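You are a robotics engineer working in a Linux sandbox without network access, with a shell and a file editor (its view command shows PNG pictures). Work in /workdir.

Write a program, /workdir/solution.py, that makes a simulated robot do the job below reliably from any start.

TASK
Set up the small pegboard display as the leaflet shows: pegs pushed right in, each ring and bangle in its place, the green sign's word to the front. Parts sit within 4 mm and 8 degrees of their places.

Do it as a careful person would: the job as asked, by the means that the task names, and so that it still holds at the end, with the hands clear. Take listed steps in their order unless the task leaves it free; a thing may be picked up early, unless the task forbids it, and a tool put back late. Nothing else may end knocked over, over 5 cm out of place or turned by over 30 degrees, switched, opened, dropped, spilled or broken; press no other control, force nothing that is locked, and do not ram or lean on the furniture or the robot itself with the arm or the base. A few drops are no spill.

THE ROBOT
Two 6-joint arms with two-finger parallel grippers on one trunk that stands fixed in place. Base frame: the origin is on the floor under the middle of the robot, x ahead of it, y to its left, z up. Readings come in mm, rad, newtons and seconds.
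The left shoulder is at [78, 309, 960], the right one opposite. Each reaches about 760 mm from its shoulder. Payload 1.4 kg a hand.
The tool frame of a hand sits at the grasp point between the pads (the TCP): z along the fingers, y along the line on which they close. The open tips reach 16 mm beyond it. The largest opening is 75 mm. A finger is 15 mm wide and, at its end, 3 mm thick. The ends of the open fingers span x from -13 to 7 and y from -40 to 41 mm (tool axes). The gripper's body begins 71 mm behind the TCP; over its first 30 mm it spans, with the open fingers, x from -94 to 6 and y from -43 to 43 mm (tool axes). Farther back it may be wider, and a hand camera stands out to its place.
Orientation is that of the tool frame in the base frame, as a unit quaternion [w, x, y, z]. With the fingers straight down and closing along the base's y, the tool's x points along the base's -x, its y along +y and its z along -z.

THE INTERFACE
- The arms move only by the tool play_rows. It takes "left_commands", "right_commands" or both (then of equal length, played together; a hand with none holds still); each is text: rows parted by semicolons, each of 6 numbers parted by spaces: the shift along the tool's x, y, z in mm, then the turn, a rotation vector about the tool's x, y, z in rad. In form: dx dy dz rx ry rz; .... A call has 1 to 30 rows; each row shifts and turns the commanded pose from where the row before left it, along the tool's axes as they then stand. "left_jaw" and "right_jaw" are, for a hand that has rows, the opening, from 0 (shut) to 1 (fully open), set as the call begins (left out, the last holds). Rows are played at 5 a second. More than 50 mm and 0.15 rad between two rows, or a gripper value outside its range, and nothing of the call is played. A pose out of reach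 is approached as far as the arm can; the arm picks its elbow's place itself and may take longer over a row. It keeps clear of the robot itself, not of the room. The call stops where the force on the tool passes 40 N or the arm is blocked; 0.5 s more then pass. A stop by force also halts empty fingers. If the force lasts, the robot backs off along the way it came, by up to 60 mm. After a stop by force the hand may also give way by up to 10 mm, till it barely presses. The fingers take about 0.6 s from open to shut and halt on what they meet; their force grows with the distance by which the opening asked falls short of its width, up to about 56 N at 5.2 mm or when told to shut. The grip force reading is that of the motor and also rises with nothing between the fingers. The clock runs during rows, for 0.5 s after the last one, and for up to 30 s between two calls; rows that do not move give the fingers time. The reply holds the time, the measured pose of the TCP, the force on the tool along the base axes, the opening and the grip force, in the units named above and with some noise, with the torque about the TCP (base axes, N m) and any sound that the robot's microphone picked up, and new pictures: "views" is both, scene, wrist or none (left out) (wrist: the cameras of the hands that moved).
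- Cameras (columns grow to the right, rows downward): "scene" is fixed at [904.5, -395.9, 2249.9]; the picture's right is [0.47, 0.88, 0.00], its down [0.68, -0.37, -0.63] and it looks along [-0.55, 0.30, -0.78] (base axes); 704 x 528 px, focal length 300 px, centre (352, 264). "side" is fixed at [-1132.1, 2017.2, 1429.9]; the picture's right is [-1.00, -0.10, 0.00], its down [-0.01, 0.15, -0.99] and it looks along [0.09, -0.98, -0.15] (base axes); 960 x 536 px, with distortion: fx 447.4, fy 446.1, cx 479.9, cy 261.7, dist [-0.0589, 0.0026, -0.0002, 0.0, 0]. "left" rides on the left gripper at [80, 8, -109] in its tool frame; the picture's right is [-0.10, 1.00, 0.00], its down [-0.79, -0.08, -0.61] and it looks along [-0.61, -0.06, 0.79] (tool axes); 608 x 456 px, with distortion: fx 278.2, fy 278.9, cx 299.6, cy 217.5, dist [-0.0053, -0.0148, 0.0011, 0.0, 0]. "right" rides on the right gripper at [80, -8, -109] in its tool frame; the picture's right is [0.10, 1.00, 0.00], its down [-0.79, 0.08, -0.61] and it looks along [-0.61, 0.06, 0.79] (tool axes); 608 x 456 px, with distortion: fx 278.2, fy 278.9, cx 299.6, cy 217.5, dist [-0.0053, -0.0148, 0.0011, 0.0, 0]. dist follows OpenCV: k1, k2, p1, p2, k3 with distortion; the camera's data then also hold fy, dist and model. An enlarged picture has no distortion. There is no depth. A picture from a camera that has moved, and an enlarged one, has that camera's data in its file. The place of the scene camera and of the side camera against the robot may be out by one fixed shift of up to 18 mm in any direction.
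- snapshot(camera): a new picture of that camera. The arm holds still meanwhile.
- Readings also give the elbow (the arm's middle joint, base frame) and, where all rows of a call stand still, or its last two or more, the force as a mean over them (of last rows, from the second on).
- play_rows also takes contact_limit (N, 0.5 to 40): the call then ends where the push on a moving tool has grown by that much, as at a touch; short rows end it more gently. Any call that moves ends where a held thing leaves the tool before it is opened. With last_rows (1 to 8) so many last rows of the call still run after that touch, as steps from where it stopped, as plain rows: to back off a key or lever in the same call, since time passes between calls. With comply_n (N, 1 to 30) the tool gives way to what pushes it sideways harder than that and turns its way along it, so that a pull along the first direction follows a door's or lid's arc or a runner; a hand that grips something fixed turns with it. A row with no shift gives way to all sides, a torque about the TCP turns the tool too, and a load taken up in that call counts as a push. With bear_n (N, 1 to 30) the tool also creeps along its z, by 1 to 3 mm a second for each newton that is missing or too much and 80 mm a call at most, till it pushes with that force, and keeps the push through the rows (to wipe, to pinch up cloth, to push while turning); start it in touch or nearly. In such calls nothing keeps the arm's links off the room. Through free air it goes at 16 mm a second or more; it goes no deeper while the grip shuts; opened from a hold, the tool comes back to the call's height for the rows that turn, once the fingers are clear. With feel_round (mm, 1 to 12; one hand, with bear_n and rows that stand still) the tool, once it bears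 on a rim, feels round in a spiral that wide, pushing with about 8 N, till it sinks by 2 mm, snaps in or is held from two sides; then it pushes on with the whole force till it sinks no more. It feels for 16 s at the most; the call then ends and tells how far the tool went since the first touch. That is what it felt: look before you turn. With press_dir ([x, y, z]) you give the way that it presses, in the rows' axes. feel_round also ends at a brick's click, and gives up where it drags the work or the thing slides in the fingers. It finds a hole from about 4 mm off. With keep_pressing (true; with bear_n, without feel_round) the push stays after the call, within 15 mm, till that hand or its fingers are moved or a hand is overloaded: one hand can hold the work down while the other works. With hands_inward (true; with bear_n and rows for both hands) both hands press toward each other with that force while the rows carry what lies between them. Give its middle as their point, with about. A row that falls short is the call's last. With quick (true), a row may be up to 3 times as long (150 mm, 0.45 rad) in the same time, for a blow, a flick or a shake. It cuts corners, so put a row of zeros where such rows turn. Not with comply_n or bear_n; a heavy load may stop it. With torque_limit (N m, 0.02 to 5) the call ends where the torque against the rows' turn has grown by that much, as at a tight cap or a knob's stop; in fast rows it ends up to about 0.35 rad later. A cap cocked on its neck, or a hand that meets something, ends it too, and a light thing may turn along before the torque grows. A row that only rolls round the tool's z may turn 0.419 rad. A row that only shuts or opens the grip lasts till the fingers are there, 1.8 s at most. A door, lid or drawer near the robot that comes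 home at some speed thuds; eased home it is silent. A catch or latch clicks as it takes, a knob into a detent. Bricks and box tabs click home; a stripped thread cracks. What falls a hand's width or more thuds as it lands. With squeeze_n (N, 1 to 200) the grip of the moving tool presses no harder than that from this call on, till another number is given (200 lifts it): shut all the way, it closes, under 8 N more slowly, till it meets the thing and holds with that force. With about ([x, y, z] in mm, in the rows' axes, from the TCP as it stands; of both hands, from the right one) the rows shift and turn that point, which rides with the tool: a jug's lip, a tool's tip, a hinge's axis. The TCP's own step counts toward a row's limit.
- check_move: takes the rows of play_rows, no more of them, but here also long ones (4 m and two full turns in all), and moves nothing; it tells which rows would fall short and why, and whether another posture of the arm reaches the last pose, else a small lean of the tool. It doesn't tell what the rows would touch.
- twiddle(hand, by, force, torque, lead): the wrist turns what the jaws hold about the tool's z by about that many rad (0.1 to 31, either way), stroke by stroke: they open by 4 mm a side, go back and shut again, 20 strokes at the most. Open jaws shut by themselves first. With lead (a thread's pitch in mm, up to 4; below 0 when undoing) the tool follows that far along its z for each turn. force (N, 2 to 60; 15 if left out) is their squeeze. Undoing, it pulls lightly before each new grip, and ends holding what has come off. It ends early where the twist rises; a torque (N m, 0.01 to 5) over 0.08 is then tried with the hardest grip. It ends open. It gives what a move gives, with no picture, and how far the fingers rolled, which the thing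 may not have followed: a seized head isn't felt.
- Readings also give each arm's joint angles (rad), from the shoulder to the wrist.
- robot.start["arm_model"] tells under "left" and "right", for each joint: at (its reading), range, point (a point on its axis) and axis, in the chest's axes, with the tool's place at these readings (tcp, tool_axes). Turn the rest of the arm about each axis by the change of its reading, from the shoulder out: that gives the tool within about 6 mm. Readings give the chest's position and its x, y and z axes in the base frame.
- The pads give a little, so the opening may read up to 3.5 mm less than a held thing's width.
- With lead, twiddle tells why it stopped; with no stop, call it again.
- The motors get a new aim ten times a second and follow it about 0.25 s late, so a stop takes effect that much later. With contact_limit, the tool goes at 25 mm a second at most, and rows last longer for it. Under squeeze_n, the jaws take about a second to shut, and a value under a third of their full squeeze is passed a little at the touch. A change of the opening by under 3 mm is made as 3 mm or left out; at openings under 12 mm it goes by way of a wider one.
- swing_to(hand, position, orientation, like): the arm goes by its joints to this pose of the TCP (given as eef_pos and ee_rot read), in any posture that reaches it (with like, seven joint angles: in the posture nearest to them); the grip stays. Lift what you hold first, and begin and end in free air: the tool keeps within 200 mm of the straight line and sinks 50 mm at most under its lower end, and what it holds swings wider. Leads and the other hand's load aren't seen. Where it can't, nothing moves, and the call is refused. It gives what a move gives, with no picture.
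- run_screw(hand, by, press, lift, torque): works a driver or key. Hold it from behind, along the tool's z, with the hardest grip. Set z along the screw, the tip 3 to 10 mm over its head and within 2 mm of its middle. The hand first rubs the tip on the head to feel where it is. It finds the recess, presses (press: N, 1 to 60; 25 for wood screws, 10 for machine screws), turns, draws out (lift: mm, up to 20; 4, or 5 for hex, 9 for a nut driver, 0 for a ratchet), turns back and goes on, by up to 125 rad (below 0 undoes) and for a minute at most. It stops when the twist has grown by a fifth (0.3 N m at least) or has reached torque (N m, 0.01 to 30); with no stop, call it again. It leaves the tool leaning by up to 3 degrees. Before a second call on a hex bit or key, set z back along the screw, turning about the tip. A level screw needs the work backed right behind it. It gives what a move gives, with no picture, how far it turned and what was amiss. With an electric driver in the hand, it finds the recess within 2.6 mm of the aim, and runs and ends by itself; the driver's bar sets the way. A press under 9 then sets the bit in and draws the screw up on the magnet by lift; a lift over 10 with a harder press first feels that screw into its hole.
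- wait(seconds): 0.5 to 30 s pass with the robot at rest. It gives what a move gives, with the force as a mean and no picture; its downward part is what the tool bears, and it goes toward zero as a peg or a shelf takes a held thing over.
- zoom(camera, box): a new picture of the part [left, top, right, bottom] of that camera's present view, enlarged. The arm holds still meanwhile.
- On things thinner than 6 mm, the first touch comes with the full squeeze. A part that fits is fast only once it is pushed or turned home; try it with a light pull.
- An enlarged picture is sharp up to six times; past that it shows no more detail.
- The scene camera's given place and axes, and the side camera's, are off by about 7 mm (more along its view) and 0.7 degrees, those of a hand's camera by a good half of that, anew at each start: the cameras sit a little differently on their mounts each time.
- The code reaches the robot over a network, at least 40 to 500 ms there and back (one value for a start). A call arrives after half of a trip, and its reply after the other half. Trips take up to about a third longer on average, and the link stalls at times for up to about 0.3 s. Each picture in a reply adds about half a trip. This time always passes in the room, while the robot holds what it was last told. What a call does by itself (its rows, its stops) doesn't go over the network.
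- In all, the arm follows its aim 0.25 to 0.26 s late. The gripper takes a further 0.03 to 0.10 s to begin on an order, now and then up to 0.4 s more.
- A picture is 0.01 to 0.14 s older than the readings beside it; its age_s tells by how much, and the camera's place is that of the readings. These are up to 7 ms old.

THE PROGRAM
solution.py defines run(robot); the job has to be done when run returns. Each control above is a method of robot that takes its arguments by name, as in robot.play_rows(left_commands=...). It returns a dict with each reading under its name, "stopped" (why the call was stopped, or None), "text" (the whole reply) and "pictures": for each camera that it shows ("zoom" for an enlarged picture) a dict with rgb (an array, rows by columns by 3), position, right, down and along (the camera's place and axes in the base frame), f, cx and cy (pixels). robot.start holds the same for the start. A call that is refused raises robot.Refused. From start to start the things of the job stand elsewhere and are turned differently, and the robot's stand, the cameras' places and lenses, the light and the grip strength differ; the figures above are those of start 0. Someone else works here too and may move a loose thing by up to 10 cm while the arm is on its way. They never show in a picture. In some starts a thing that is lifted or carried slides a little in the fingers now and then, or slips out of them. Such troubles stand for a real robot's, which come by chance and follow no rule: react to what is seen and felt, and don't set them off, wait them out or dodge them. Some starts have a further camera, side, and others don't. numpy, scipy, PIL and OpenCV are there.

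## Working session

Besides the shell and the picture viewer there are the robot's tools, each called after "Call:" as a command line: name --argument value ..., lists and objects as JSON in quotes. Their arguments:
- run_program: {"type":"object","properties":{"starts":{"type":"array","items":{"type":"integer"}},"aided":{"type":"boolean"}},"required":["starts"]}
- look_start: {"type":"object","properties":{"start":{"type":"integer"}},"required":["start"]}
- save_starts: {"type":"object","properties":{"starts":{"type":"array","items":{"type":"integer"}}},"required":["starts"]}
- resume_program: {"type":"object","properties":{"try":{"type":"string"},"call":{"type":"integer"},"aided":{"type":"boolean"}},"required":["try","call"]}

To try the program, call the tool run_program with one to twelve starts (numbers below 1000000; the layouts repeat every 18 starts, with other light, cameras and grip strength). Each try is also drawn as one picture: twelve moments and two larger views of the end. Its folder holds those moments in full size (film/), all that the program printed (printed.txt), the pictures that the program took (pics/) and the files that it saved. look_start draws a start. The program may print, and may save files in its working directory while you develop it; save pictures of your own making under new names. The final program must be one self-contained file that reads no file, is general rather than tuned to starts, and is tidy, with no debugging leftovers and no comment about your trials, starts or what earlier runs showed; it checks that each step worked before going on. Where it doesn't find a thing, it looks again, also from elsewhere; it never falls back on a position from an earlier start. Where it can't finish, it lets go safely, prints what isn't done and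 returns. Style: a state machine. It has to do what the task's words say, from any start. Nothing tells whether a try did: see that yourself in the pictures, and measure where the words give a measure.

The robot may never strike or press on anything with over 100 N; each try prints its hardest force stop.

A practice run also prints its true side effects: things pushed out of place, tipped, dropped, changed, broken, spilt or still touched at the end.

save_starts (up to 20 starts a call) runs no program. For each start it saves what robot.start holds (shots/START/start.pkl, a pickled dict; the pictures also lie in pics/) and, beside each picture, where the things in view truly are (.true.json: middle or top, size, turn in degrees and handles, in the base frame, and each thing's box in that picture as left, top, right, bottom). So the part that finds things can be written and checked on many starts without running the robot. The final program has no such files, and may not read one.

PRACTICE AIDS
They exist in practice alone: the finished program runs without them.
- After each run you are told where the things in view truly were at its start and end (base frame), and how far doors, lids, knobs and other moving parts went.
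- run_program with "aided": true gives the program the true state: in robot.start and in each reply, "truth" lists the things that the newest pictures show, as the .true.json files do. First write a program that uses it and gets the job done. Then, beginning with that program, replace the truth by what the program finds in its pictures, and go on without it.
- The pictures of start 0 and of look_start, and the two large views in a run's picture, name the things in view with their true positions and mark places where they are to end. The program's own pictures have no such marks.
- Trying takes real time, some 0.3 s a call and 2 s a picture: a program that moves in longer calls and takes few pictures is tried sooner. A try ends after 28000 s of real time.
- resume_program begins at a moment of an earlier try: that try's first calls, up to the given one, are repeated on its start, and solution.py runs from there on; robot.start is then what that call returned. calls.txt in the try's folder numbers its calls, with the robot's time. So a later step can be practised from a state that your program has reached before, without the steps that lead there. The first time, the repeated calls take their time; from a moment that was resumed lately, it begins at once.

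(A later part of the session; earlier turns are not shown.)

```bash
cd /workdir; cat dev/core.py
```

```text
import cv2
import numpy as np
from scipy.optimize import least_squares
from scipy.spatial.transform import Rotation

TABLE = 740.0
UP = np.array([0.0, 0.0, 1.0])


# ---------------------------------------------------------------- geometry

def pose(R=None, p=None):
    T = np.eye(4)
    if R is not None:
        T[:3, :3] = R
    if p is not None:
        T[:3, 3] = p
    return T


def shift(x=0.0, y=0.0, z=0.0):
    return pose(p=[x, y, z])


def rot(vector):
    return cv2.Rodrigues(np.asarray(vector, float))[0]


def log(R):
    return Rotation.from_matrix(R).as_rotvec()


def turn(axis, degrees):
    return pose(rot(np.eye(3)["xyz".index(axis)] * np.radians(degrees)))


def inv(T):
    return np.linalg.inv(T)


def apply(T, points):
    return np.asarray(points, float) @ T[:3, :3].T + T[:3, 3]


def moved(T, by):
    """The pose T shifted along the base axes."""
    return pose(p=by) @ T


def unit(v):
    return v / np.maximum(np.linalg.norm(v, axis=-1, keepdims=True), 1e-9)


def wrap(angle):
    return (angle + np.pi) % (2 * np.pi) - np.pi


def yaw_of(T):
    return np.degrees(np.arctan2(T[1, 0], T[0, 0]))


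def angle_between(a, b):
    return np.degrees(np.arccos(np.clip(unit(a) @ unit(b), -1, 1)))


def hand(heading, pitch, roll=0.0):
    """Tool orientation: fingers leaning by pitch from straight down toward the heading."""
    return turn("z", heading) @ turn("y", 180 - pitch) @ turn("z", roll)


def between(A, B, step=4.0, angle=0.03):
    """Poses on the straight way from A (left out) to B."""
    w, d = log(A[:3, :3].T @ B[:3, :3]), B[:3, 3] - A[:3, 3]
    n = max(1, int(np.ceil(max(np.linalg.norm(d) / step, np.linalg.norm(w) / angle))))
    return [pose(A[:3, :3] @ rot(w * k / n), A[:3, 3] + d * k / n) for k in range(1, n + 1)]


# ---------------------------------------------------------------- kinematics

JOINTS = [0, 1, 3, 4, 5, 6]
LOW = np.array([-2.5, -1.535, 0.30, -1.535, 0.035, -2.059])
HIGH = np.array([2.5, 2.059, 3.054, 1.535, 3.106, 2.059])
SHOULDER, UPPER, FOREARM, CRANK, WRIST, REACH, OFFSET = 20.0, 264.0, 252.2, 0.2402, 74.0, 166.4, 44.0


def chain(base, q):
    """Joint points, joint axes and tool pose for joint angles q (..., 6) of an arm with this base pose."""
    q = np.asarray(q, float)
    c, s = np.cos(q[..., :1]), np.sin(q[..., :1])
    out, side = np.concatenate([c, s, 0 * c], -1), np.concatenate([-s, c, 0 * c], -1)

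    def lean(a):
        return out * np.sin(a)[..., None] + UP * np.cos(a)[..., None]

    a = q[..., 1] + q[..., 2] + q[..., 3]
    shoulder = SHOULDER * out
    elbow = shoulder + UPPER * lean(q[..., 1])
    knuckle = elbow + FOREARM * lean(q[..., 1] + q[..., 2] - CRANK)
    z1, x1 = lean(a), lean(a + np.pi / 2)
    wrist = knuckle + WRIST * z1
    c, s = np.sin(q[..., 4:5]), -np.cos(q[..., 4:5])
    y1, z = side * c + z1 * s, z1 * c - side * s
    c, s = np.cos(q[..., 5:]), np.sin(q[..., 5:])
    x, y = x1 * c + y1 * s, y1 * c - x1 * s
    T = np.zeros(q.shape[:-1] + (4, 4))
    T[..., :3, :] = np.stack([x, y, z, wrist + REACH * z + OFFSET * x], -1)
    T[..., 3, 3] = 1
    points = np.stack([0 * out, shoulder, elbow, knuckle, wrist, wrist], -2)
    return apply(base, points), np.stack([UP + 0 * out, side, side, side, x1, z], -2) @ base[:3, :3].T, base @ T


def forward(base, q):
    return chain(base, q)[2]


def jacobian(base, q, point=None):
    points, axes, T = chain(base, q)
    point = T[:3, 3] if point is None else point
    return np.vstack([np.cross(axes, point - points).T, axes.T])


def inverse(base, T):
    """Joint angles for tool poses T (..., 4, 4); out of reach they break the elbow's limit."""
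    T = inv(base) @ T
    x, z = T[..., :3, 0], T[..., :3, 2]
    w = T[..., :3, 3] - REACH * z - OFFSET * x
    q0 = np.arctan2(w[..., 1], w[..., 0])
    out = np.stack([np.cos(q0), np.sin(q0), 0 * q0], -1)
    side = np.cross(UP, out)
    b = np.arcsin(np.clip(-(z * side).sum(-1), -1, 1))
    a = np.arctan2((z * out).sum(-1), z[..., 2])
    z1 = out * np.sin(a)[..., None] + UP * np.cos(a)[..., None]
    y1 = side * np.cos(b)[..., None] + z1 * np.sin(b)[..., None]
    q5 = np.arctan2((x * y1).sum(-1), (x * np.cross(side, z1)).sum(-1))
    k = w - WRIST * z1
    r, h = (k * out).sum(-1) - SHOULDER, k[..., 2]
    bend = np.arccos(np.clip((r * r + h * h - UPPER ** 2 - FOREARM ** 2) / (2 * UPPER * FOREARM), -1, 1))
    q1 = np.arctan2(r, h) - np.arctan2(FOREARM * np.sin(bend), UPPER + FOREARM * np.cos(bend))
    return np.stack([q0, q1, bend + CRANK, wrap(a - q1 - bend - CRANK), b + np.pi / 2, q5], -1)


def slack(q):
    """Distance in rad from the nearest joint limit; the stretched elbow counts as one."""
    return np.minimum(q - LOW - [0, 0, 0.15, 0, 0.1, 0], HIGH - q - [0, 0, 0, 0, 0.1, 0]).min(-1)


def gravity(base, q):
    """Torque (N m) of the arm's own weight on each joint."""
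    points, axes, T = chain(base, q)
    tool = T[..., :3, 3] - 30 * T[..., :3, 0] - 100 * T[..., :3, 2]
    middles = [(points[..., i, :] + points[..., i + 1, :]) / 2 for i in range(1, 5)] + [tool]
    torque = np.zeros(np.shape(q))
    for last, (mass, middle) in enumerate(zip((1.2, 1.0, 0.45, 0.4, 0.7), middles), 1):
        arm = np.cross(middle[..., None, :] - points, -9.81e-3 * mass * UP)
        torque += (arm * axes).sum(-1) * (np.arange(6) <= last)
    return torque


# ---------------------------------------------------------------- collision model

FIN = np.array([(-3, 12, 4), (2, 12, 4), (-8, 3, 5), (1, 3, 5), (-14, -9, 6), (0, -9, 6), (-22, -22, 7),
                (-2, -22, 7), (-32, -37, 9), (-3, -37, 9), (-50, -53, 11), (-27, -55, 11), (-5, -55, 11),
                (-82, -67, 12), (-62, -65, 12)], float)
PALM = np.array([(x, y, -82, 13) for x in (-82, -58, -32, -7) for y in (-31, 0, 31)]
                + [(-44, 0, -115, 32), (-44, 0, -150, 32), (-44, 0, -180, 32), (-82, 0, -102, 15),
                   (20, 0, -105, 13), (55, 0, -115, 13), (96, 0, -126, 24)], float)


def hand_balls(gap):
    """Spheres (x, y, z, radius) in the tool frame that stand for the gripper and its camera."""
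    fins = [np.c_[FIN[:, 0], s * (gap / 2 + FIN[:, 2] * 0.9 - 2), FIN[:, 1:]] for s in (-1, 1)]
    return np.vstack(fins + [PALM])


def arm_balls(base, q, balls):
    """Centres (..., n, 3) and radii of the arm's spheres together with the tool's spheres."""
    points, axes, T = chain(base, q)
    shoulder, elbow, knuckle, wrist = (points[..., i, :] for i in (1, 2, 3, 4))
    links = ([shoulder + (elbow - shoulder) * t for t in (0.1, 0.4, 0.7, 1.0)]
             + [elbow + (knuckle - elbow) * t for t in (0.25, 0.5, 0.75, 1.0)]
             + [wrist - 62 * axes[..., 4, :], (wrist + knuckle) / 2 - 45 * axes[..., 4, :]])
    tool = np.einsum("...ij,nj->...ni", T[..., :3, :3], balls[:, :3]) + T[..., None, :3, 3]
    return np.concatenate([np.stack(links, -2), tool], -2), np.r_[[45] * 4, [40] * 4, 42, 30, balls[:, 3]]


class Box:
    """A solid box, given by the pose of its middle and its half size."""

    def __init__(self, T, half):
        self.pose, self.half = T, np.array(half, float)
        span = np.abs(T[:3, :3]) @ self.half
        self.low, self.high = T[:3, 3] - span, T[:3, 3] + span

    def beyond(self, local):
        return np.abs(local) - self.half

    def distance(self, points):
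        d = self.beyond((points - self.pose[:3, 3]) @ self.pose[:3, :3])
        return np.linalg.norm(np.maximum(d, 0), axis=-1) + np.minimum(d.max(-1), 0)

    def balls(self, radius):
        """Spheres that fill the solid."""
        radius = min(radius, max(self.half))
        ticks = [np.linspace(-1, 1, int(np.ceil(max(h - radius, 0) * 1.6 / radius)) + 1) * max(h - radius, 0)
                 for h in self.half]
        grid = apply(self.pose, np.stack(np.meshgrid(*ticks), -1).reshape(-1, 3))
        return np.c_[grid, np.full(len(grid), radius)][self.distance(grid) < 0]

    def hides(self, eye, points):
        """Which points have the box between them and the eye."""
        start = apply(inv(self.pose), eye)
        way = apply(inv(self.pose), points) - start
        way = np.where(np.abs(way) < 1e-9, 1e-9, way)
        a, b = (-self.half - start) / way, (self.half - start) / way
        enter, leave = np.minimum(a, b).max(1), np.maximum(a, b).min(1)
        return (enter < leave) & (leave > 0) & (enter < 0.995)


class Can(Box):
    """A solid cylinder about z."""

    def beyond(self, local):
        return np.stack([np.hypot(local[..., 0], local[..., 1]), np.abs(local[..., 2])], -1) - self.half[1:]


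def least_distance(centres, radii, solids):
    """Least distance of spheres (..., n) from the solids; only the near ones are looked at."""
    flat = centres.reshape(-1, len(radii), 3)
    low, high = flat.min(0) - radii[:, None] - 30, flat.max(0) + radii[:, None] + 30
    least = np.full(centres.shape[:-2], 30.0)
    for solid in solids:
        near = np.all((solid.high > low) & (solid.low < high), 1)
        if near.any():
            least = np.minimum(least, (solid.distance(centres[..., near, :]) - radii[near]).min(-1))
    return least


TRUNK = [Box(shift(0, 0, 830), (162, 520, 28)), Box(shift(-60, 0, 1200), (55, 70, 330)),
         Box(shift(60, 300, 900), (50, 50, 65)), Box(shift(60, -300, 900), (50, 50, 65))]


# ---------------------------------------------------------------- one arm

class Trouble(Exception):
    """A step could not be done as planned."""


BAND = np.array([3.0, 12.5, 6.0, 11.0, 7.5, 5.5]) / 1000
STIFFNESS = np.array([80.0, 80.0, 80.0, 10.0, 10.0, 10.0])


class Arm:
    """One arm. Poses given to it and taken from it are true ones: readings plus the calibrated errors."""

    def __init__(self, robot, name):
        self.robot, self.name = robot, name
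        self.sign = 1 if name == "left" else -1
        self.base = self.stand = shift(60.0, 300.0 * self.sign, round(robot.start["chest position"][2]))
        self.offset, self.play, self.flex = np.zeros(6), np.zeros(6), np.zeros(6)
        self.bias, self.way = np.zeros(6), np.zeros(6)
        self.other, self.read, self.grey = None, None, np.zeros(3)
        self.load, self.forces = np.zeros((0, 4)), {}
        self.update(robot.start)
        self.command = forward(self.stand, self.read)
        picture = robot.start["pictures"][name]
        self.mount = inv(self.command) @ camera_pose(picture)

    def update(self, reply):
        q = np.array(reply[self.name + "_joint angles"])[JOINTS]
        if self.name == "left":
            q = q * [-1, 1, 1, 1, -1, -1] + [0, 0, 0, 0, np.pi, 0]
        w, x, y, z = reply[self.name + "_ee_rot"]
        T = forward(self.stand, q)
        miss = np.r_[reply[self.name + "_eef_pos"] - T[:3, 3],
                     log(Rotation.from_quat([x, y, z, w]).as_matrix() @ T[:3, :3].T)]
        weight = np.array([10, 10, 10, 1500, 1500, 1500.0])
        rows = np.vstack([jacobian(self.stand, q) * weight[:, None], np.eye(6) * 2500])
        q = q + np.linalg.lstsq(rows, np.r_[miss * weight, np.zeros(6)], rcond=None)[0]
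        if self.read is not None:
            self.way = np.clip(self.way + (q - self.read) / 0.003, -1, 1)
        self.read = q
        self.gap = reply[self.name + "_finger_gap"]
        self.force = np.array(reply.get(self.name + "_mean force", reply[self.name + "_force"]))

    def effort(self, q):
        """Joint torques (N m) for the forces that the tool is to exert: (point of the tool, force) by name."""
        points, axes, T = chain(self.base, q)
        torque = np.zeros(np.shape(q))
        for point, force in self.forces.values():
            torque += (np.cross((T[..., :3, :3] @ point + T[..., :3, 3])[..., None, :] - points, force) * axes).sum(-1)
        return torque / 1000

    def strain(self, q, way, effort=None):
        """The side of its backlash that each joint lies on, and the torque on it."""
        torque = gravity(self.base, q) - (self.effort(q) if effort is None else effort)
        return np.clip(torque / [0.1, 0.1, 0.1, 0.03, 0.03, 0.03] - way, -1, 1), torque

    def error(self, q, way, effort=None):
        side, torque = self.strain(q, way, effort)
        return self.offset + self.play * side + self.flex * torque

    def aim(self, read):
        """The command under which the joints stay at these readings."""
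        return read + self.bias + self.effort(read) / STIFFNESS

    @property
    def lag(self):
        """How far the command lies beyond what holds the joints where they are."""
        return inverse(self.stand, self.command) - self.aim(self.read)

    @property
    def q(self):
        return self.read + self.error(self.read, self.way)

    @property
    def pose(self):
        return forward(self.base, self.q)

    def to_read(self, q, way=0.0):
        return q - self.error(q, way)

    def solve(self, T):
        return inverse(self.base, T)

    def room(self, q):
        """How far true joint angles q are from the limits, which hold for the readings."""
        return slack(self.to_read(q))

    def clearance(self, q, solids, gap=None, load=None):
        """Least distance (mm) of the arm and what it holds from the solids, the table and the robot."""
        balls = hand_balls(self.gap if gap is None else gap)
        centres, radii = arm_balls(self.base, q, np.vstack([balls, self.load if load is None else load]))
        least = np.minimum((centres[..., 2] - radii).min(-1) - TABLE, least_distance(centres, radii, solids))
        centres, radii = arm_balls(self.stand, self.to_read(q), balls)
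        least = np.minimum(least, least_distance(centres[..., 7:, :], radii[7:], TRUNK))
        own = np.linalg.norm(centres[..., 10:, None, :] - centres[..., None, :2, :], axis=-1)
        return np.minimum(least, (own - radii[10:, None] - radii[:2]).min((-1, -2)))

    def apart(self, q, gap=None, load=None, other=None):
        """Least distance from the other arm."""
        load = self.load if load is None else load
        mine, r = arm_balls(self.base, q, np.vstack([hand_balls(self.gap if gap is None else gap), load]))
        o = self.other
        theirs, s = arm_balls(o.base, o.q if other is None else other, np.vstack([hand_balls(o.gap), o.load]))
        square = (mine ** 2).sum(-1)[..., None] + (theirs ** 2).sum(-1) - 2 * mine @ theirs.T
        return (np.sqrt(np.maximum(square, 0)) - r[:, None] - s).min((-1, -2))

    def route(self, goal, solids, margin=18.0, upright=None):
        """A free way through joint space to the goal, as a list of corners."""
        start = self.q

        def free(q):
            return np.minimum(self.clearance(q, solids), self.apart(q) - 15)

        ends = np.array([start, goal])
        near = np.minimum(free(ends) - 2, margin)

        def open_leg(a, b):
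            n = int(np.abs(b - a).max() / 0.025) + 2
            for t in (np.linspace(0, 1, 7)[1:-1], np.linspace(0, 1, n)):
                q = a + (b - a) * t[:, None]
                need = np.minimum(margin, (near + 60 * np.abs(q[:, None] - ends).max(-1)).min(-1))
                if np.any(free(q) < need):
                    return False
                if upright is not None and np.any(forward(self.base, q)[:, 2, :3] @ upright < 0.77):
                    return False
            return True

        if open_leg(start, goal):
            return [goal]
        random = np.random.default_rng(1)
        trees = [[[start]], [[goal]]]
        for spread in (0.15, 0.3, 0.3, 0.5, 0.5, 0.8, 0.8):
            vias = start + (goal - start) * random.uniform(0, 1, (120, 1)) + random.normal(0, spread, (120, 6))
            vias = vias[(self.room(vias) > 0.05) & (free(vias) > margin)]
            for via in sorted(vias, key=lambda v: np.linalg.norm(v - start) + np.linalg.norm(v - goal))[:40]:
                reached = []
                for tree in trees:
                    nearest = sorted(tree, key=lambda way: np.linalg.norm(way[-1] - via))[:3]
                    way = next((w for w in [tree[0]] + nearest[len(tree) == 1:] if open_leg(w[-1], via)), None)
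                    if way is not None:
                        tree.append(way + [via])
                        reached.append(way)
                if len(reached) == 2:
                    return reached[0][1:] + [via] + reached[1][::-1]
        raise Trouble("no free way for the %s arm" % self.name)

    def rows(self, commands):
        """Text rows that take the commanded pose through the given commanded joint angles."""
        text, self.played = [], [self.command]
        for T in forward(self.stand, np.clip(commands, LOW + 0.004, HIGH - 0.004)):
            step = inv(self.command) @ T
            row = np.r_[step[:3, 3].round(3), log(step[:3, :3]).round(6)]
            self.command = self.command @ pose(rot(row[3:]), row[:3])
            self.played.append(self.command)
            text.append(" ".join("%.6f" % v for v in row))
        return "; ".join(text)

    def spaced(self, commands, step, angle=0.12):
        """Commanded joint angles, evenly spaced so that no row is longer than the step."""
        path = [inverse(self.stand, self.command)]
        for q in commands:
            path += list(np.linspace(path[-1], q, int(np.abs(q - path[-1]).max() / 0.01) + 2)[1:])
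        path = np.array(path)
        T = forward(self.stand, path)
        travel = np.linalg.norm(np.diff(T[:, :3, 3], axis=0), axis=1) / step
        swing = np.linalg.norm(np.diff(T[:, :3, :3], axis=0), axis=(1, 2)) / np.sqrt(2) / angle
        length = np.r_[0, np.cumsum(np.maximum(np.maximum(travel, swing), np.abs(np.diff(path, axis=0)).max(1) / 0.15))]
        n = max(1, int(np.ceil(length[-1])))
        ticks = np.arange(1, n + 1, dtype=float)
        if n > 2:
            ticks = np.r_[0.4, ticks[:-1], n - 0.5, n - 0.15, n]
        return np.stack([np.interp(ticks * length[-1] / n, length, path[:, j]) for j in range(6)], -1)

    def send(self, commands, **options):
        """Plays commanded joint angles; tells whether all of them ran."""
        if "jaw" in options:
            options[self.name + "_jaw"] = float(np.clip(options.pop("jaw") / 75.0, 0, 1))
        for first in range(0, len(commands), 30):
            options[self.name + "_commands"] = self.rows(commands[first:first + 30])
            if not self.take(self.robot.play_rows(**options)):
                return False
        return True

    def take(self, reply):
        self.update(reply)
        self.other.update(reply)
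        self.reply = reply
        if reply["stopped"] or "reach" in reply["text"]:
            self.command = forward(self.stand, self.read)
            return False
        return True

    def lead(self, path):
        """Commands for true joint angles: each joint is led by its friction in the way that it goes."""
        way, last, commands = self.way.copy(), self.q, []
        for q in path:
            way = np.clip(way + (q - last) / 0.003, -1, 1)
            last = q
            commands.append(self.aim(self.to_read(q, way)) + BAND * way)
        return commands, way

    def follow(self, path, step=35.0, learn=0.5, **options):
        """Moves through true joint angles; tells whether it got to the end without a stop."""
        dense = [self.q]
        for q in path:
            dense += list(np.linspace(dense[-1], q, int(np.abs(q - dense[-1]).max() / 0.03) + 2)[1:])
        commands, way = self.lead(dense[1:])
        before = self.read
        if not self.send(self.spaced(commands, step), **options):
            return False
        sure = (np.abs(way) == 1) & (np.abs(self.read - before) > 0.01)
        self.bias += np.where(sure, learn * (self.lag - BAND * way), 0)
        self.way = np.where(sure, way, self.way)
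        return True

    def line(self, goal, step=20.0, **options):
        """Moves the tool straight to a pose."""
        path = self.solve(np.array(between(self.pose, goal, 8.0, 0.05)))
        if self.room(path).min() < min(-0.02, self.room(self.q) - 0.02):
            raise Trouble("the %s arm does not reach" % self.name)
        return self.follow(path, step, **options)

    def go(self, goal, solids, step=40.0, **options):
        """Moves by a free way to a pose or to true joint angles."""
        goal = self.solve(goal) if np.ndim(goal) == 2 else np.asarray(goal, float)
        if self.room(goal) < -0.02:
            raise Trouble("the %s arm does not reach" % self.name)
        if not self.follow(self.route(goal, solids, **options), step):
            raise Trouble("the %s arm was stopped on its way" % self.name)

    def rest(self, **options):
        """Takes the lead off all joints, so that friction holds the arm where it is."""
        return self.send(self.spaced([self.aim(self.read)], 10.0), **options)

    def settle(self, goal, point=(0, 0, 0), tolerance=0.7, lever=40.0, weights=None, tries=14):
        """Nudges single joints until a point of the tool is where the goal pose has it."""
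        scale = np.diag([1, 1, 1, lever, lever, lever])
        if weights is not None:
            scale[:3, :3] = weights
        extra = np.full(6, -0.002)
        for _ in range(tries):
            T = self.pose
            here = apply(T, point)
            miss = scale @ np.r_[apply(goal, point) - here, log(goal[:3, :3] @ T[:3, :3].T)]
            if np.linalg.norm(miss) < tolerance:
                break
            rows = scale @ jacobian(self.base, self.q, here)
            choices = []
            for mask in SUBSETS:
                step = np.zeros(6)
                step[mask] = np.linalg.lstsq(rows[:, mask], miss, rcond=None)[0]
                noise = (0.0012 * np.linalg.norm(rows[:, mask])) ** 2
                choices.append((np.sum((miss - rows @ step) ** 2) + 0.5 * noise + 1e3 * step @ step, step))
            step = min(choices, key=lambda c: c[0])[1]
            way, before = np.sign(step), self.read
            backlash = self.error(before, np.where(way == 0, self.way, way)) - self.error(before, self.way)
            command = self.aim(before + step - backlash) + way * (BAND + extra)
            if not self.send(self.spaced([command], 10.0)):
                return np.inf
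            went = (self.read - before) * way
            short = np.abs(step - backlash) - went
            extra += np.where(way != 0, np.clip(np.where(went < 0.0005, 0.002, 0.5 * short), -0.002, 0.003), 0)
            self.bias += np.where((way != 0) & (went > 0.001), 0.25 * (self.lag - BAND * way), 0)
        else:
            T = self.pose
            miss = scale @ np.r_[apply(goal, point) - apply(T, point), log(goal[:3, :3] @ T[:3, :3].T)]
        return np.linalg.norm(miss)

    def grip(self, gap, squeeze=200, rows=5):
        """Sets the fingers while the arm stands still."""
        self.send(list(self.spaced([self.aim(self.read)], 10.0)) + [self.aim(self.read)] * rows, jaw=gap, squeeze_n=squeeze)


SUBSETS = [np.array([bool(n >> j & 1) for j in range(6)]) for n in range(1, 64)]


def camera_pose(picture):
    axes = np.array([picture["right"], picture["down"], picture["along"]]).T
    return pose(Rotation.from_matrix(axes).as_matrix(), picture["position"])
```

```bash
cd /workdir; cat dev/plan.py
```

```text
from find import *
#BEGIN


# ---------------------------------------------------------------- the things on the bench

SEAT = shift(8.25, 0, 106.5)
PEG_HOLES = [(3, 0), (3, 2), (2, 4), (0, 0), (0, 2), (0, 4)]
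BANGLE_HOLES = {"orange": (0, 0), "teal": (0, 2), "pink": (0, 4), "purple": (2, 4)}
LYING = turn("y", 90)
SHELF_PLACE = shift(-35.5, 45, -44)
RECESSES = [shift(0, y, 29.5) for y in (36, -36)]
RING_PLACE = shift(z=5.5)
SIGN_PLACE = shift(z=127.5)


def peg_place(hole):
    return pose(p=HOLES[hole]) @ shift(x=-30.5) @ LYING


def bangle_place(colour):
    return pose(p=HOLES[BANGLE_HOLES[colour]]) @ shift(-35.5, 0, -24) @ LYING


class Thing:
    """A part of the kit. It rides on its carrier, which is an arm or another thing, or lies on the bench."""

    def __init__(self, kind, T):
        self.kind, self.carrier, self.local = kind, None, T
        self.shape, self.colour = KINDS[kind][:2]
        self.family = "bangle" if self.shape is BANGLE else kind
        self.grip = None

    @property
    def pose(self):
        return self.local if self.carrier is None else self.carrier.pose @ self.local

    @property
    def holder(self):
        return self.carrier if isinstance(self.carrier, Arm) else None

    def put(self, T, carrier=None):
        self.carrier, self.local = carrier, T if carrier is None else inv(carrier.pose) @ T

    def solids(self, T=None):
        T = self.pose if T is None else T
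        slices = {"peg": [(0, 7.2, 39), (-35, 9, 4)], "cone": [(-16, 14, 8), (1, 11.4, 9), (17, 6, 7)]}
        if self.kind in slices:
            return [Can(T @ shift(z=z), (r, r, h)) for z, r, h in slices[self.kind]]
        return [(Can if isinstance(self.shape, Turned) else Box)(T, self.shape.half)]

    def balls(self, T=None):
        T = self.pose if T is None else T
        return Box(T, self.shape.half).balls(max(self.shape.half.min(), self.shape.half.max() / 7, 9.0))

    def likes(self):
        """Turns that leave the thing as it is."""
        if isinstance(self.shape, Turned):
            return np.array([turn("z", a) for a in range(0, 360, 15)])
        return np.array([FLAT, turn("z", 180)] if self.kind in ("board", "shelf") else [FLAT])


class Clutter:
    """Unknown things beside the mat: a flat-topped mound, steep-sided or sloping, over a mask of the bench."""
    ORIGIN = np.array([100.0, -700.0])
    GRID = ground(100, 1100, -700, 700, 4.0, TABLE)

    def __init__(self, mask, height, slope):
        inside, outside = (cv2.distanceTransform(np.uint8(m), cv2.DIST_L2, 5) * 4 for m in (mask, ~mask))
        self.away, self.top, self.slope = np.minimum(outside, 1e3) - inside, TABLE + height, np.radians(slope)
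        self.low, self.high = np.array([0, -2e3, 0]), np.array([2e3, 2e3, self.top])

    def distance(self, points):
        cell = np.clip(((points[..., :2] - self.ORIGIN) / 4).round().astype(int), 0, np.array(self.away.shape) - 1)
        side = self.away[cell[..., 0], cell[..., 1]] * np.sin(self.slope) + (points[..., 2] - TABLE) * np.cos(self.slope)
        return np.maximum(side, points[..., 2] - self.top)


class Bench:
    """What is known of the work place."""

    def __init__(self, things, views):
        self.things = things
        self.foot, self.board, self.shelf, self.sign = (self.all(k)[0] for k in ("foot", "board", "shelf", "sign"))
        B = self.board.pose
        self.rack = Box(moved(turn("z", yaw_of(B)), [*apply(B, [0, 0, -100])[:2], TABLE + 20]), (44, 63, 21))
        self.cradle = self.cradle_under([peg.pose for peg in self.all("peg")])
        mat = votes(matted, Clutter.GRID, views, self.screens()) > 0.3
        for solid in self.solids(clutter=False):
            mat |= solid.distance(Clutter.GRID + 8 * UP) < (22 if solid.half.max() > 60 else 12)
        rest = cv2.morphologyEx(np.uint8(~mat), cv2.MORPH_OPEN, np.ones((4, 4), np.uint8)) > 0
        behind = Clutter.GRID[..., 0] > self.foot.pose[0, 3] + 70
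        self.clutter = [Clutter(rest, 28, 90), Clutter(rest & behind, 230, 65)]

    @staticmethod
    def cradle_under(pegs):
        axis = unit(np.median([T[:3, 2] for T in pegs], 0) * [1, 1, 0])
        frame = turn("z", np.degrees(np.arctan2(axis[1], axis[0])))
        places = apply(inv(frame), [T[:3, 3] for T in pegs])
        middle = [np.median(places[:, 0]) - 4, (places[:, 1].min() + places[:, 1].max()) / 2, TABLE + 8]
        return Box(frame @ pose(p=middle), (22, max(np.ptp(places[:, 1]) / 2 + 24, 115), 8))

    def all(self, family):
        return [t for t in self.things if t.family == family]

    def riders(self, thing):
        """The thing with all that rides on it."""
        return [thing] + [r for t in self.things if t.carrier is thing for r in self.riders(t)]

    def solids(self, *without, clutter=True):
        """All obstacles but for some things, their riders and what the hands hold."""
        skip = [r for t in list(without) + [t for t in self.things if t.holder] for r in self.riders(t)]
        found = [s for t in self.things if t not in skip for s in t.solids()]
        return found + [self.rack, self.cradle] + (self.clutter if clutter else [])

    def screens(self, *without):
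        """The boxes that may hide something from a camera."""
        large = (self.foot, self.board, self.shelf, self.sign)
        return [Box(t.pose, t.shape.half - 1) for t in large if t not in without]


# ---------------------------------------------------------------- ways to hold the things

FINGER = np.array([(6, -71), (6, 16), (-7, 16), (-21, -10), (-40, -34), (-63, -52)], float)


def section(pitch, depth):
    """Of a leaning finger: the height over the TCP and the extent of its cut at a depth above its lowest point."""
    x, _, z = apply(hand(0, pitch), np.insert(FINGER, 1, 0, axis=1)).T
    low = int(np.argmin(z))
    back = np.interp(z[low] + depth, z[low::-1], x[low::-1])
    front = np.interp(z[low] + depth, z[low:], x[low:])
    return z[low] + depth, max(back, x[low] - 16), front


class Grip:
    """A pose of the tool in a thing's frame, the opening to come with, the width to expect, and a cost."""

    def __init__(self, T, opening, width, cost=0.0, picks=True, places=True):
        self.pose, self.opening, self.width, self.cost = T, opening, width, cost
        self.picks, self.places = picks, places


def pinch(point, heading, pitch, depth):
    """The tool pose whose pads are centred on a point and reach by the depth below it."""
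    height, back, front = section(pitch, depth)
    return pose(p=point) @ turn("z", heading) @ shift(-(back + front) / 2, 0, -height) @ hand(0, pitch)


def slot_depth(pitch):
    """How deep a leaning finger goes into the foot's slot."""
    return max(d for d in np.arange(3, 14, 0.25) if np.ptp(section(pitch, d)[1:]) < 18)


GRIPS = {
    "foot": [Grip(pinch((8.25, y, 17), h, p, slot_depth(p)), 75, 75, abs(y) / 200 + abs(p - 30) / 60)
             for y in (0, -40, 40, -80, 80) for h in (0, 180) for p in (15, 30, 45, 52)]
    + [Grip(pinch((x, y, 11), h, p, 9), width + 12, width, abs(y) / 200 + abs(p - 30) / 60)
       for x, width in ((-31.8, 61.4), (40.1, 44.8)) for y in (0, -50, 50, -95, 95) for h in (-90, 90) for p in (15, 30, 45)],
    "board": [Grip(shift(0, y, 103.5) @ hand(-90, p), 50, 18, (y / 35) ** 2 + abs(p - 45) / 40)
              for y, p in [(y, p) for y in (0, 12, 24, 36) for p in (30, 40, 48, 55)] + [(24, 62), (36, 62), (46, 69)]],
    "sign": [Grip(pinch((0, y * np.sign(h), 10), h, p, 12), 48, 31.5, abs(y) / 60 + abs(p - 35) / 50)
             for y in (0, -22, -44) for h in (-90, 90) for p in (0, 20, 35, 45, 52)],
    "shelf": [Grip(pinch((0, y, 1), -90, p, 6.5), 64, 50, abs(y) / 100 + abs(p - 20) / 60, places=False)
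              for y in (0, -45, 45) for p in (-15, 0, 20, 40)]
    + [Grip(shift(-8, 0, 0) @ hand(h, 90, r) @ shift(z=-8), 34, 17, abs(h) / 50, picks=False)
       for h in (0, -15, 15, -30, 30, -45, 45) for r in (-90, 90)]
    + [Grip(shift(-4, 63, 0) @ hand(h, 90, r) @ shift(z=-10), 34, 17, 1.0, picks=False)
       for h in (-75, -55, -35) for r in (-90, 90)],
    "peg": [Grip(inv(LYING) @ pinch((31.5, 0, 0), 0, p, 7), 22, 9.8, abs(p) / 25, places=False)
            for p in (-20, -10, 0, 10, 20, 30, 40)]
    + [Grip(shift(z=-34.5) @ turn("y", a) @ shift(z=-8), 30, 18, abs(a) / 30, picks=False) for a in (0, 20, -20, 40, -40)],
    "cone": [Grip(pinch((0, 0, 17), 0, p, 4.5), 24, 12, abs(p - 30) / 100) for p in (0, 15, 30, 45, 50, 55, 62, 70, 76, 80, 84)],
    "ring": [Grip(pinch((0, 0, 0), 0, p, 3.2), 36, 22.7, abs(p) / 40) for p in (-12, 0, 15, 30, 40, 45)],
    "bangle": [Grip(pinch((0, y, 0), 0, p, 5), 22, 6, abs(p) / 40) for y in (-34, 34) for p in (-15, 0, 15, 30, 42)],
}
ABOVE = [(0, 0, 24), (0, 0, 58)]
BACK = [(30, 0, 0), (48, 0, 22)]


class Station:
    """Where a thing lies or is to go: its poses, and the shifts by which it leaves them, the nearest first.

    The empty hand leaves by the hovers: each goes back along the fingers, toward the robot, and up."""

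    def __init__(self, poses, way, hovers=ABOVE):
        self.poses, self.way, self.hovers = np.reshape(poses, (-1, 4, 4)), np.array(way, float), hovers
        self.costs = np.zeros(len(self.poses))

    def backed(self, tool):
        """Tool poses drawn back from the thing."""
        poses = np.array([tool] * len(self.hovers))
        for T, (back, near, up) in zip(poses, self.hovers):
            T[..., :3, 3] += [-near, 0, up] - back * T[..., :3, 2]
        return poses


def lying(thing, T=None):
    """The station from which a thing is picked up."""
    T = thing.pose if T is None else T
    if thing.kind == "peg":
        return Station(moved(turn("z", np.degrees(np.arctan2(T[1, 2], T[0, 2]))) @ LYING, T[:3, 3]), [20 * UP, 55 * UP])
    if thing.kind == "board":
        return Station(T @ thing.likes(), [42 * UP, 52 * UP], [(0, 0, 34), (0, 10, 50)])
    if thing.kind == "cone" and T[2, 3] > TABLE + 60:
        return Station(T @ thing.likes(), [7 * UP, 7 * UP - 45 * unit(T[:3, 3] * [1, 1, 0])], BACK)
    return Station(T @ thing.likes(), [20 * UP, 60 * UP])


def destination(thing, T, board):
    """The station of a thing's place T in a display whose board has the given pose."""
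    front, up = -board[:3, 0], board[:3, 2]
    if thing.kind == "board":
        return Station(T, [38 * up, 50 * up + 25 * front], [(0, 0, 32), (10, 20, 42)])
    if thing.kind == "sign":
        return Station(T, [18 * up, 26 * up + 20 * front], [(0, 0, 20), (10, 6, 30)])
    poses = T @ thing.likes()
    if thing.kind == "ring":
        return Station(poses, [26 * UP, 45 * UP], [(0, 0, 24), (0, 0, 45)])
    if thing.family == "bangle":
        poses = np.vstack([poses, poses @ turn("x", 180)])
    way = {"peg": [(22, 0), (36, 14)], "shelf": [(0, 14), (14, 45)], "cone": [(0, 9), (45, 14)],
           "bangle": [(0, 15), (52, 15)]}[thing.family]
    return Station(poses, [a * front + b * up for a, b in way], BACK)


def rate(arm, grips, station, solids):
    """Cost of each grip (rows) at each pose of a station (columns); infinite where it cannot be used."""
    tools = station.poses[None] @ np.array([g.pose for g in grips])[:, None]
    costs = np.full(tools.shape[:2], np.inf)
    index = np.argwhere(arm.room(arm.solve(tools)) > 0.03)
    if not len(index):
        return costs
    tools = tools[tuple(index.T)]
    stops = [tools, *station.backed(tools)] + [pose(p=d) @ tools for d in station.way]
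    q = arm.solve(np.array(stops))
    room = arm.room(q).min(0)
    good = (room > 0.02) & (np.abs(q - q[0]).max((0, 2)) < 0.75)
    for opening in {g.opening for g in grips}:
        chosen = good & (np.array([g.opening for g in grips])[index[:, 0]] == opening)
        if chosen.any():
            free = arm.clearance(q[:, chosen], solids, opening, np.zeros((0, 4)))
            tight = 2.5 / np.maximum(free[0] + 1.5, 0.1) + 4 / np.maximum(free[1:].min(0) + 1.5, 0.1)
            cost = 0.08 / room[chosen] + tight + 0.15 * np.abs(q[0, chosen, 5])
            costs[tuple(index[chosen].T)] = np.where(free.min(0) > 0.5, cost, np.inf)
    return costs + station.costs + np.array([g.cost for g in grips])[:, None]


# ---------------------------------------------------------------- from hand to hand

def ball_gap(a, r, b, s):
    """Least distance between two sets of spheres (..., n, 3)."""
    square = (a ** 2).sum(-1)[..., None] + (b ** 2).sum(-1)[..., None, :] - 2 * a @ np.swapaxes(b, -1, -2)
    return (np.sqrt(np.maximum(square, 0)) - r[:, None] - s).min((-1, -2))


def easy_postures(arm):
    """Joint angles with much room that have the tool over the middle of the bench."""
    q = np.random.default_rng(0).uniform(LOW + 0.25, HIGH - 0.25, (600000, 6)) * [0.6, 1, 1, 1, 1, 1]
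    p = forward(arm.base, q)[:, :3, 3]
    return q[np.all((p > [250, -170, 860]) & (p < [480, 170, 1080]), 1) & (arm.room(q) > 0.2)]


def meeting(giver, first, second, thing, solids):
    """The best way for the other hand to take a thing by the second grip: cost, the giver's posture, the grip's pose."""
    taker, best = giver.other, (np.inf, None, None)
    mine, theirs = hand_balls(first.opening), hand_balls(second.opening)
    postures = giver.postures
    tools = forward(giver.base, postures)
    for like in thing.likes()[::2 if thing.kind == "peg" else 1]:
        rel = inv(first.pose) @ like @ second.pose
        near = [shift(z=d) @ rel for d in (25, 55)] + [rel @ shift(z=-d) for d in (0, 25, 55)]
        apart = min(ball_gap(mine[:, :3], mine[:, 3], apply(T, theirs[:, :3]), theirs[:, 3]) for T in near)
        if apart < 3:
            continue
        stops = np.array([tools @ rel, tools @ rel @ shift(z=-55)])
        q = taker.solve(stops)
        room = np.minimum(taker.room(q).min(0), giver.room(giver.solve(tools @ shift(z=-55))))
        cost = 0.15 / np.maximum(room, 1e-3) + 8 / apart + (tools[:, 2, 3] - 860) / 300 + np.abs(tools[:, 0, 3] - 380) / 300
        order = np.argsort(cost)[:150]
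        order = order[(room[order] > 0.1) & (cost[order] < best[0])]
        if not len(order):
            continue
        load = thing.balls(inv(first.pose))
        free = np.minimum(giver.clearance(postures[order], solids, first.opening, load),
                          taker.clearance(q[:, order], solids, second.opening, load[:0]).min(0))
        a, r = arm_balls(giver.base, postures[order], mine)
        b, s = arm_balls(taker.base, q[0, order], theirs)
        free = np.minimum(free, np.minimum(ball_gap(a[:, :10], r[:10], b, s), ball_gap(a, r, b[:, :10], s[:10])) - 15)
        if np.any(free > 22):
            k = order[np.argmax(free > 22)]
            best = (cost[k], postures[k], like @ second.pose)
    return best


# ---------------------------------------------------------------- planning a transfer

class Transfer:
    """Ways to bring a thing to a station: directly, from hand to hand, or by setting it down in between."""

    def __init__(self, bench, arms, thing, goal, solids=None, later=None):
        self.bench, self.arms, self.thing, self.goal = bench, arms, thing, goal
        self.solids = bench.solids(thing) if solids is None else solids
        self.later = self.solids if later is None else later
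        self.grips = [g for g in GRIPS[thing.family] if g.picks]
        self.known = {}

    def placing(self, arm, grips):
        return np.where([[g.places] for g in grips], rate(arm, grips, self.goal, self.later), np.inf)

    def handing(self, arm, grip):
        """The best handover to a grip that places the thing: cost, the giver's posture, the taker's grip."""
        seconds = [g for g in GRIPS[self.thing.family] if not g.picks]
        if arm not in self.known:
            self.known[arm] = self.placing(arm.other, seconds).min(1) if seconds else []
        costs, best = self.known[arm], (np.inf, None, None)
        for k in np.argsort(costs):
            if costs[k] + 1.5 < best[0]:
                cost, posture, T = meeting(arm, grip, seconds[k], self.thing, self.later)
                if cost + costs[k] < best[0]:
                    best = (cost + costs[k], posture, Grip(T, seconds[k].opening, seconds[k].width))
        return best

    def onward(self, arm, grips, spent):
        """Cost of finishing from each grip without setting the thing down; hopeless ones are left out."""
        costs = self.placing(arm, grips).min(1)
        for k in np.argsort(spent):
            if np.isinf(costs[k]) and spent[k] + 3 < np.min(spent + costs):
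                costs[k] = self.handing(arm, grips[k])[0] + 1
        return costs

    def rests(self, keep_out=(), solids=None):
        """A station of free places to set the thing down, each with the cost of going on from there."""
        thing, bench = self.thing, self.bench
        if thing.kind == "cone" and bench.shelf.carrier is bench.board and not len(keep_out):
            spots = [bench.shelf.pose @ shift(x, 0, 32.5) for x in (-9, -4)]
        else:
            spots = free_spots(thing, self.solids + list(keep_out), bench.foot.pose)
        if not spots:
            return None
        stations = [lying(thing, T) for T in spots]
        station = Station([s.poses for s in stations], stations[0].way, stations[0].hovers)
        costs = np.full(len(spots), np.inf)
        for arm in self.arms:
            picks = rate(arm, self.grips, station, self.later).reshape(len(self.grips), len(spots), -1).min(2)
            costs = np.minimum(costs, (picks + self.onward(arm, self.grips, picks.min(1))[:, None]).min(0))
        station.costs += np.repeat(costs, len(stations[0].poses))
        return station

    def pick(self, station=None):
        """The best first grip: cost, arm, grip and the thing's like pose; by way of a station if one is given."""
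        start, best = lying(self.thing), (np.inf, None, None, None)
        for arm in self.arms:
            picks = rate(arm, self.grips, start, self.solids)
            spent = picks.min(1)
            if np.isinf(spent.min()):
                continue
            costs = spent + (self.onward(arm, self.grips, spent) if station is None
                             else rate(arm, self.grips, station, self.solids).min(1))
            k = int(np.argmin(costs))
            if costs[k] < best[0]:
                best = (costs[k], arm, self.grips[k], start.poses[picks[k].argmin()])
        return best


def free_spots(thing, solids, foot):
    """Poses on the free mat, spread over the part of the bench that the arms reach."""
    way, height = KINDS[thing.kind][3][0]
    height = 9.0 if thing.kind == "peg" else height
    yaws = {"sign": (90, 65, 115, 0, 180), "shelf": (90, 45, 135, 0), "peg": (0,)}.get(thing.kind, (0,))
    grid = ground(230, 720, -460, 480, 14.0, TABLE + height).reshape(-1, 3)
    spots = []
    for yaw in yaws:
        balls = thing.balls(turn("z", yaw) @ way)
        free = least_distance(grid[:, None] + balls[:, :3], balls[:, 3], solids)
        ahead = Box(foot @ shift(x=-160), (110, 130, 100)).distance(grid) < 0
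        cost = np.where(free > 9, 40 / np.maximum(free, 1) + ahead + np.linalg.norm(grid - thing.pose[:3, 3], axis=1) / 500, np.inf)
        for _ in range(40 // len(yaws)):
            k = int(np.argmin(cost))
            if np.isinf(cost[k]):
                break
            spots.append(moved(turn("z", yaw) @ way, grid[k]))
            cost[np.linalg.norm(grid - grid[k], axis=1) < 40] = np.inf
    return spots


# ---------------------------------------------------------------- where the foot has to stand

RIM = np.array([(x, y, 0) for x in np.linspace(-62.5, 62.5, 9) for y in np.linspace(-150, 150, 21)
                if abs(x) > 62 or abs(y) > 149])


def spot_of(T):
    return np.array([T[0, 3], T[1, 3], yaw_of(T)])


def standing(spots):
    """Poses of the foot at spots (x, y, yaw in degrees)."""
    x, y, a = np.moveaxis(np.asarray(spots, float), -1, 0)
    c, s, o = np.cos(np.radians(a)), np.sin(np.radians(a)), 0 * a
    return np.stack([c, -s, o, x, s, c, o, y, o, o, o + 1, o + TABLE + 17, o, o, o, o + 1], -1).reshape(a.shape + (4, 4))


def sweep(a, b):
    """Spots on the straight way from a to b, both included."""
    return np.linspace(a, b, int(max(np.linalg.norm((b - a)[:2]) / 8, abs(b[2] - a[2]) / 3)) + 2)


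def display(bench, F):
    """The things in the leaflet's order, each with its place when the foot stands at F."""
    B = F @ SEAT
    return ([(bench.board, B)] + [(peg, B @ peg_place(hole)) for peg, hole in zip(bench.all("peg"), PEG_HOLES)]
            + [(bench.shelf, B @ SHELF_PLACE)]
            + [(cone, B @ SHELF_PLACE @ T) for cone, T in zip(bench.all("cone"), RECESSES)]
            + [(t, B @ bangle_place(t.kind)) for t in bench.all("bangle")] + [(bench.sign, B @ SIGN_PLACE)])


def board_grips(bench, arm):
    """The grips by which the board can be lifted from its rack."""
    costs = rate(arm, GRIPS["board"], lying(bench.board), []).min(1)
    return [g for g, cost in zip(GRIPS["board"], costs) if np.isfinite(cost)]


def awkwardness(bench, arms, F):
    """The highest cost of mounting any of the parts when the foot stands at F."""
    solids, worst = bench.foot.solids(F) + [bench.rack, bench.cradle] + bench.clutter, 0.0
    for thing, T in display(bench, F):
        grips = board_grips(bench, arms[0]) if thing is bench.board else [g for g in GRIPS[thing.family] if g.places]
        station = destination(thing, T, F @ SEAT)
        worst = max(worst, min(rate(arm, grips, station, solids).min() for arm in arms))
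        solids += thing.solids(T)
        if np.isinf(worst):
            break
    return worst


def reach_costs(bench, arms, spots):
    """For many spots of the foot: how near board, sign and shelf are to the limits of the arms' reach."""
    total = np.zeros(len(spots))
    for thing, T, grips, users in ((bench.sign, SEAT @ SIGN_PLACE, GRIPS["sign"], arms[:1]),
                                   (bench.board, SEAT, board_grips(bench, arms[0]), arms[:1]),
                                   (bench.shelf, SEAT @ SHELF_PLACE, [g for g in GRIPS["shelf"] if g.places], arms)):
        station, left = destination(thing, T, SEAT), np.isfinite(total)
        tools = station.poses[None] @ np.array([g.pose for g in grips])[:, None]
        stops = standing(spots[left])[:, None, None, None] @ np.array(
            [tools, station.backed(tools)[0], pose(p=station.way[-1]) @ tools])
        costs = []
        for arm in users:
            q = arm.solve(stops)
            room = slack(q - arm.offset).min(1).max(-1) - 0.04
            costs.append(np.where(room > 0, 0.12 / np.abs(room) + [g.cost for g in grips], np.inf).min(1, initial=np.inf))
        total[left] += np.min(costs, 0)
    return total


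def in_the_way(bench, gaps, margin, moved_off):
    """Cost of clearing each of many ways of the foot; gaps tells their distances from a list of solids."""
    fixed = gaps([bench.rack, bench.cradle] + bench.clutter[:1] + bench.board.solids())
    cost = np.where(fixed > margin - 4, 6 / np.maximum(fixed, 1), np.inf)
    blockers = {}
    for thing in bench.things:
        if thing.kind not in ("foot", "board") and thing not in moved_off:
            gap = gaps(thing.solids())
            blockers[thing] = gap < margin
            cost += np.where(gap < margin, {"sign": 2.5, "shelf": 2.0, "peg": 4.0}.get(thing.kind, 1.2), 0.3 * (gap < 20))
    return cost, blockers


def slide_gaps(start, goals):
    """Gives the least distances of straight slides from the start to each goal from some solids."""
    spots = start + (goals - start)[:, None] * np.linspace(0.15, 1, 7)[:, None]
    T = standing(spots)
    points = (RIM @ np.swapaxes(T[..., :3, :3], -1, -2) + T[..., None, :3, 3] - 11 * UP).reshape(len(goals), -1, 3)
    return lambda solids: least_distance(points, np.zeros(points.shape[1]), solids)


def foot_plan(bench, arms):
    """Spots through which to slide the foot, and the things that have to be moved off first."""
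    here = spot_of(bench.foot.pose)
    corners, blocking = [here], []
    if abs(here[2]) > 75:
        centres = np.array([(x, y, here[2]) for x in np.arange(500, 650, 6.0) for y in here[1] + np.arange(-150, 151, 10.0)])
        middles, slides = standing(centres)[:, None, :3, 3] - 11 * UP, slide_gaps(here, centres)
        cost, blockers = in_the_way(bench, lambda solids: np.minimum(slides(solids), np.min(
            [s.distance(middles)[:, 0] for s in solids], 0) - np.hypot(62.5, 150)), 12, [])
        cost += np.linalg.norm(centres[:, :2] - here[:2], axis=1) / 150 + np.abs(centres[:, 0] - 560) / 60
        k = int(np.argmin(cost))
        if np.isinf(cost[k]):
            raise Trouble("there is no room to turn the foot round")
        blocking = [t for t in blockers if blockers[t][k]]
        corners += [centres[k], np.r_[centres[k, :2], 20.0]]
    start = corners[-1]
    goals = np.array([(x, y, a) for x in np.arange(460, 650, 8.0) for y in start[1] + np.arange(-120, 121, 15.0)
                      for a in np.arange(-4, 37, 4.0)])
    cost = reach_costs(bench, arms, goals) + np.linalg.norm((goals - start) / [150, 150, 60], axis=1)
    goals, cost = goals[np.isfinite(cost)], cost[np.isfinite(cost)]
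    extra, blockers = in_the_way(bench, slide_gaps(start, goals), 10, blocking)
    best = (np.inf, None)
    for k in np.argsort(cost + extra)[:40]:
        if cost[k] + extra[k] + 1.4 < best[0]:
            best = min(best, (cost[k] + extra[k] + awkwardness(bench, arms, standing(goals[k])), k), key=lambda b: b[0])
    if best[1] is None:
        raise Trouble("there is no place for the foot at which the arms reach all of the display")
    return corners + [goals[best[1]]], blocking + [t for t in blockers if blockers[t][best[1]]]


def stroke(bench, arms, way):
    """The arm and grip that slide the foot farthest along a way of spots, and how many of the spots that takes."""
    solids, grips, feet = bench.solids(bench.foot), GRIPS["foot"], standing(way)
    best = (np.inf, None, None, 0)
    for arm in arms:
        starts = rate(arm, grips, Station(feet[0], [0 * UP]), solids)[:, 0]
        for grip, cost in zip(grips, starts):
            if np.isinf(cost):
                continue
            tools = feet @ grip.pose
            q = arm.solve(np.array([tools, shift(z=26) @ tools]))
            room = arm.room(q).min(0)
            good = (room > 0.04) & (arm.clearance(q, solids, grip.opening).min(0) > 4)
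            good[1:] &= np.abs(np.diff(q[0], axis=0)).max(1) < 0.25
            n = int(np.argmin(np.r_[good, False]))
            if n > 1:
                cost += 0.08 / room[:n].min() + (2 + 5 * (1 - n / len(way))) * (n < len(way))
                best = min(best, (cost, arm, grip, n), key=lambda b: b[0])
    return best[1:]
```

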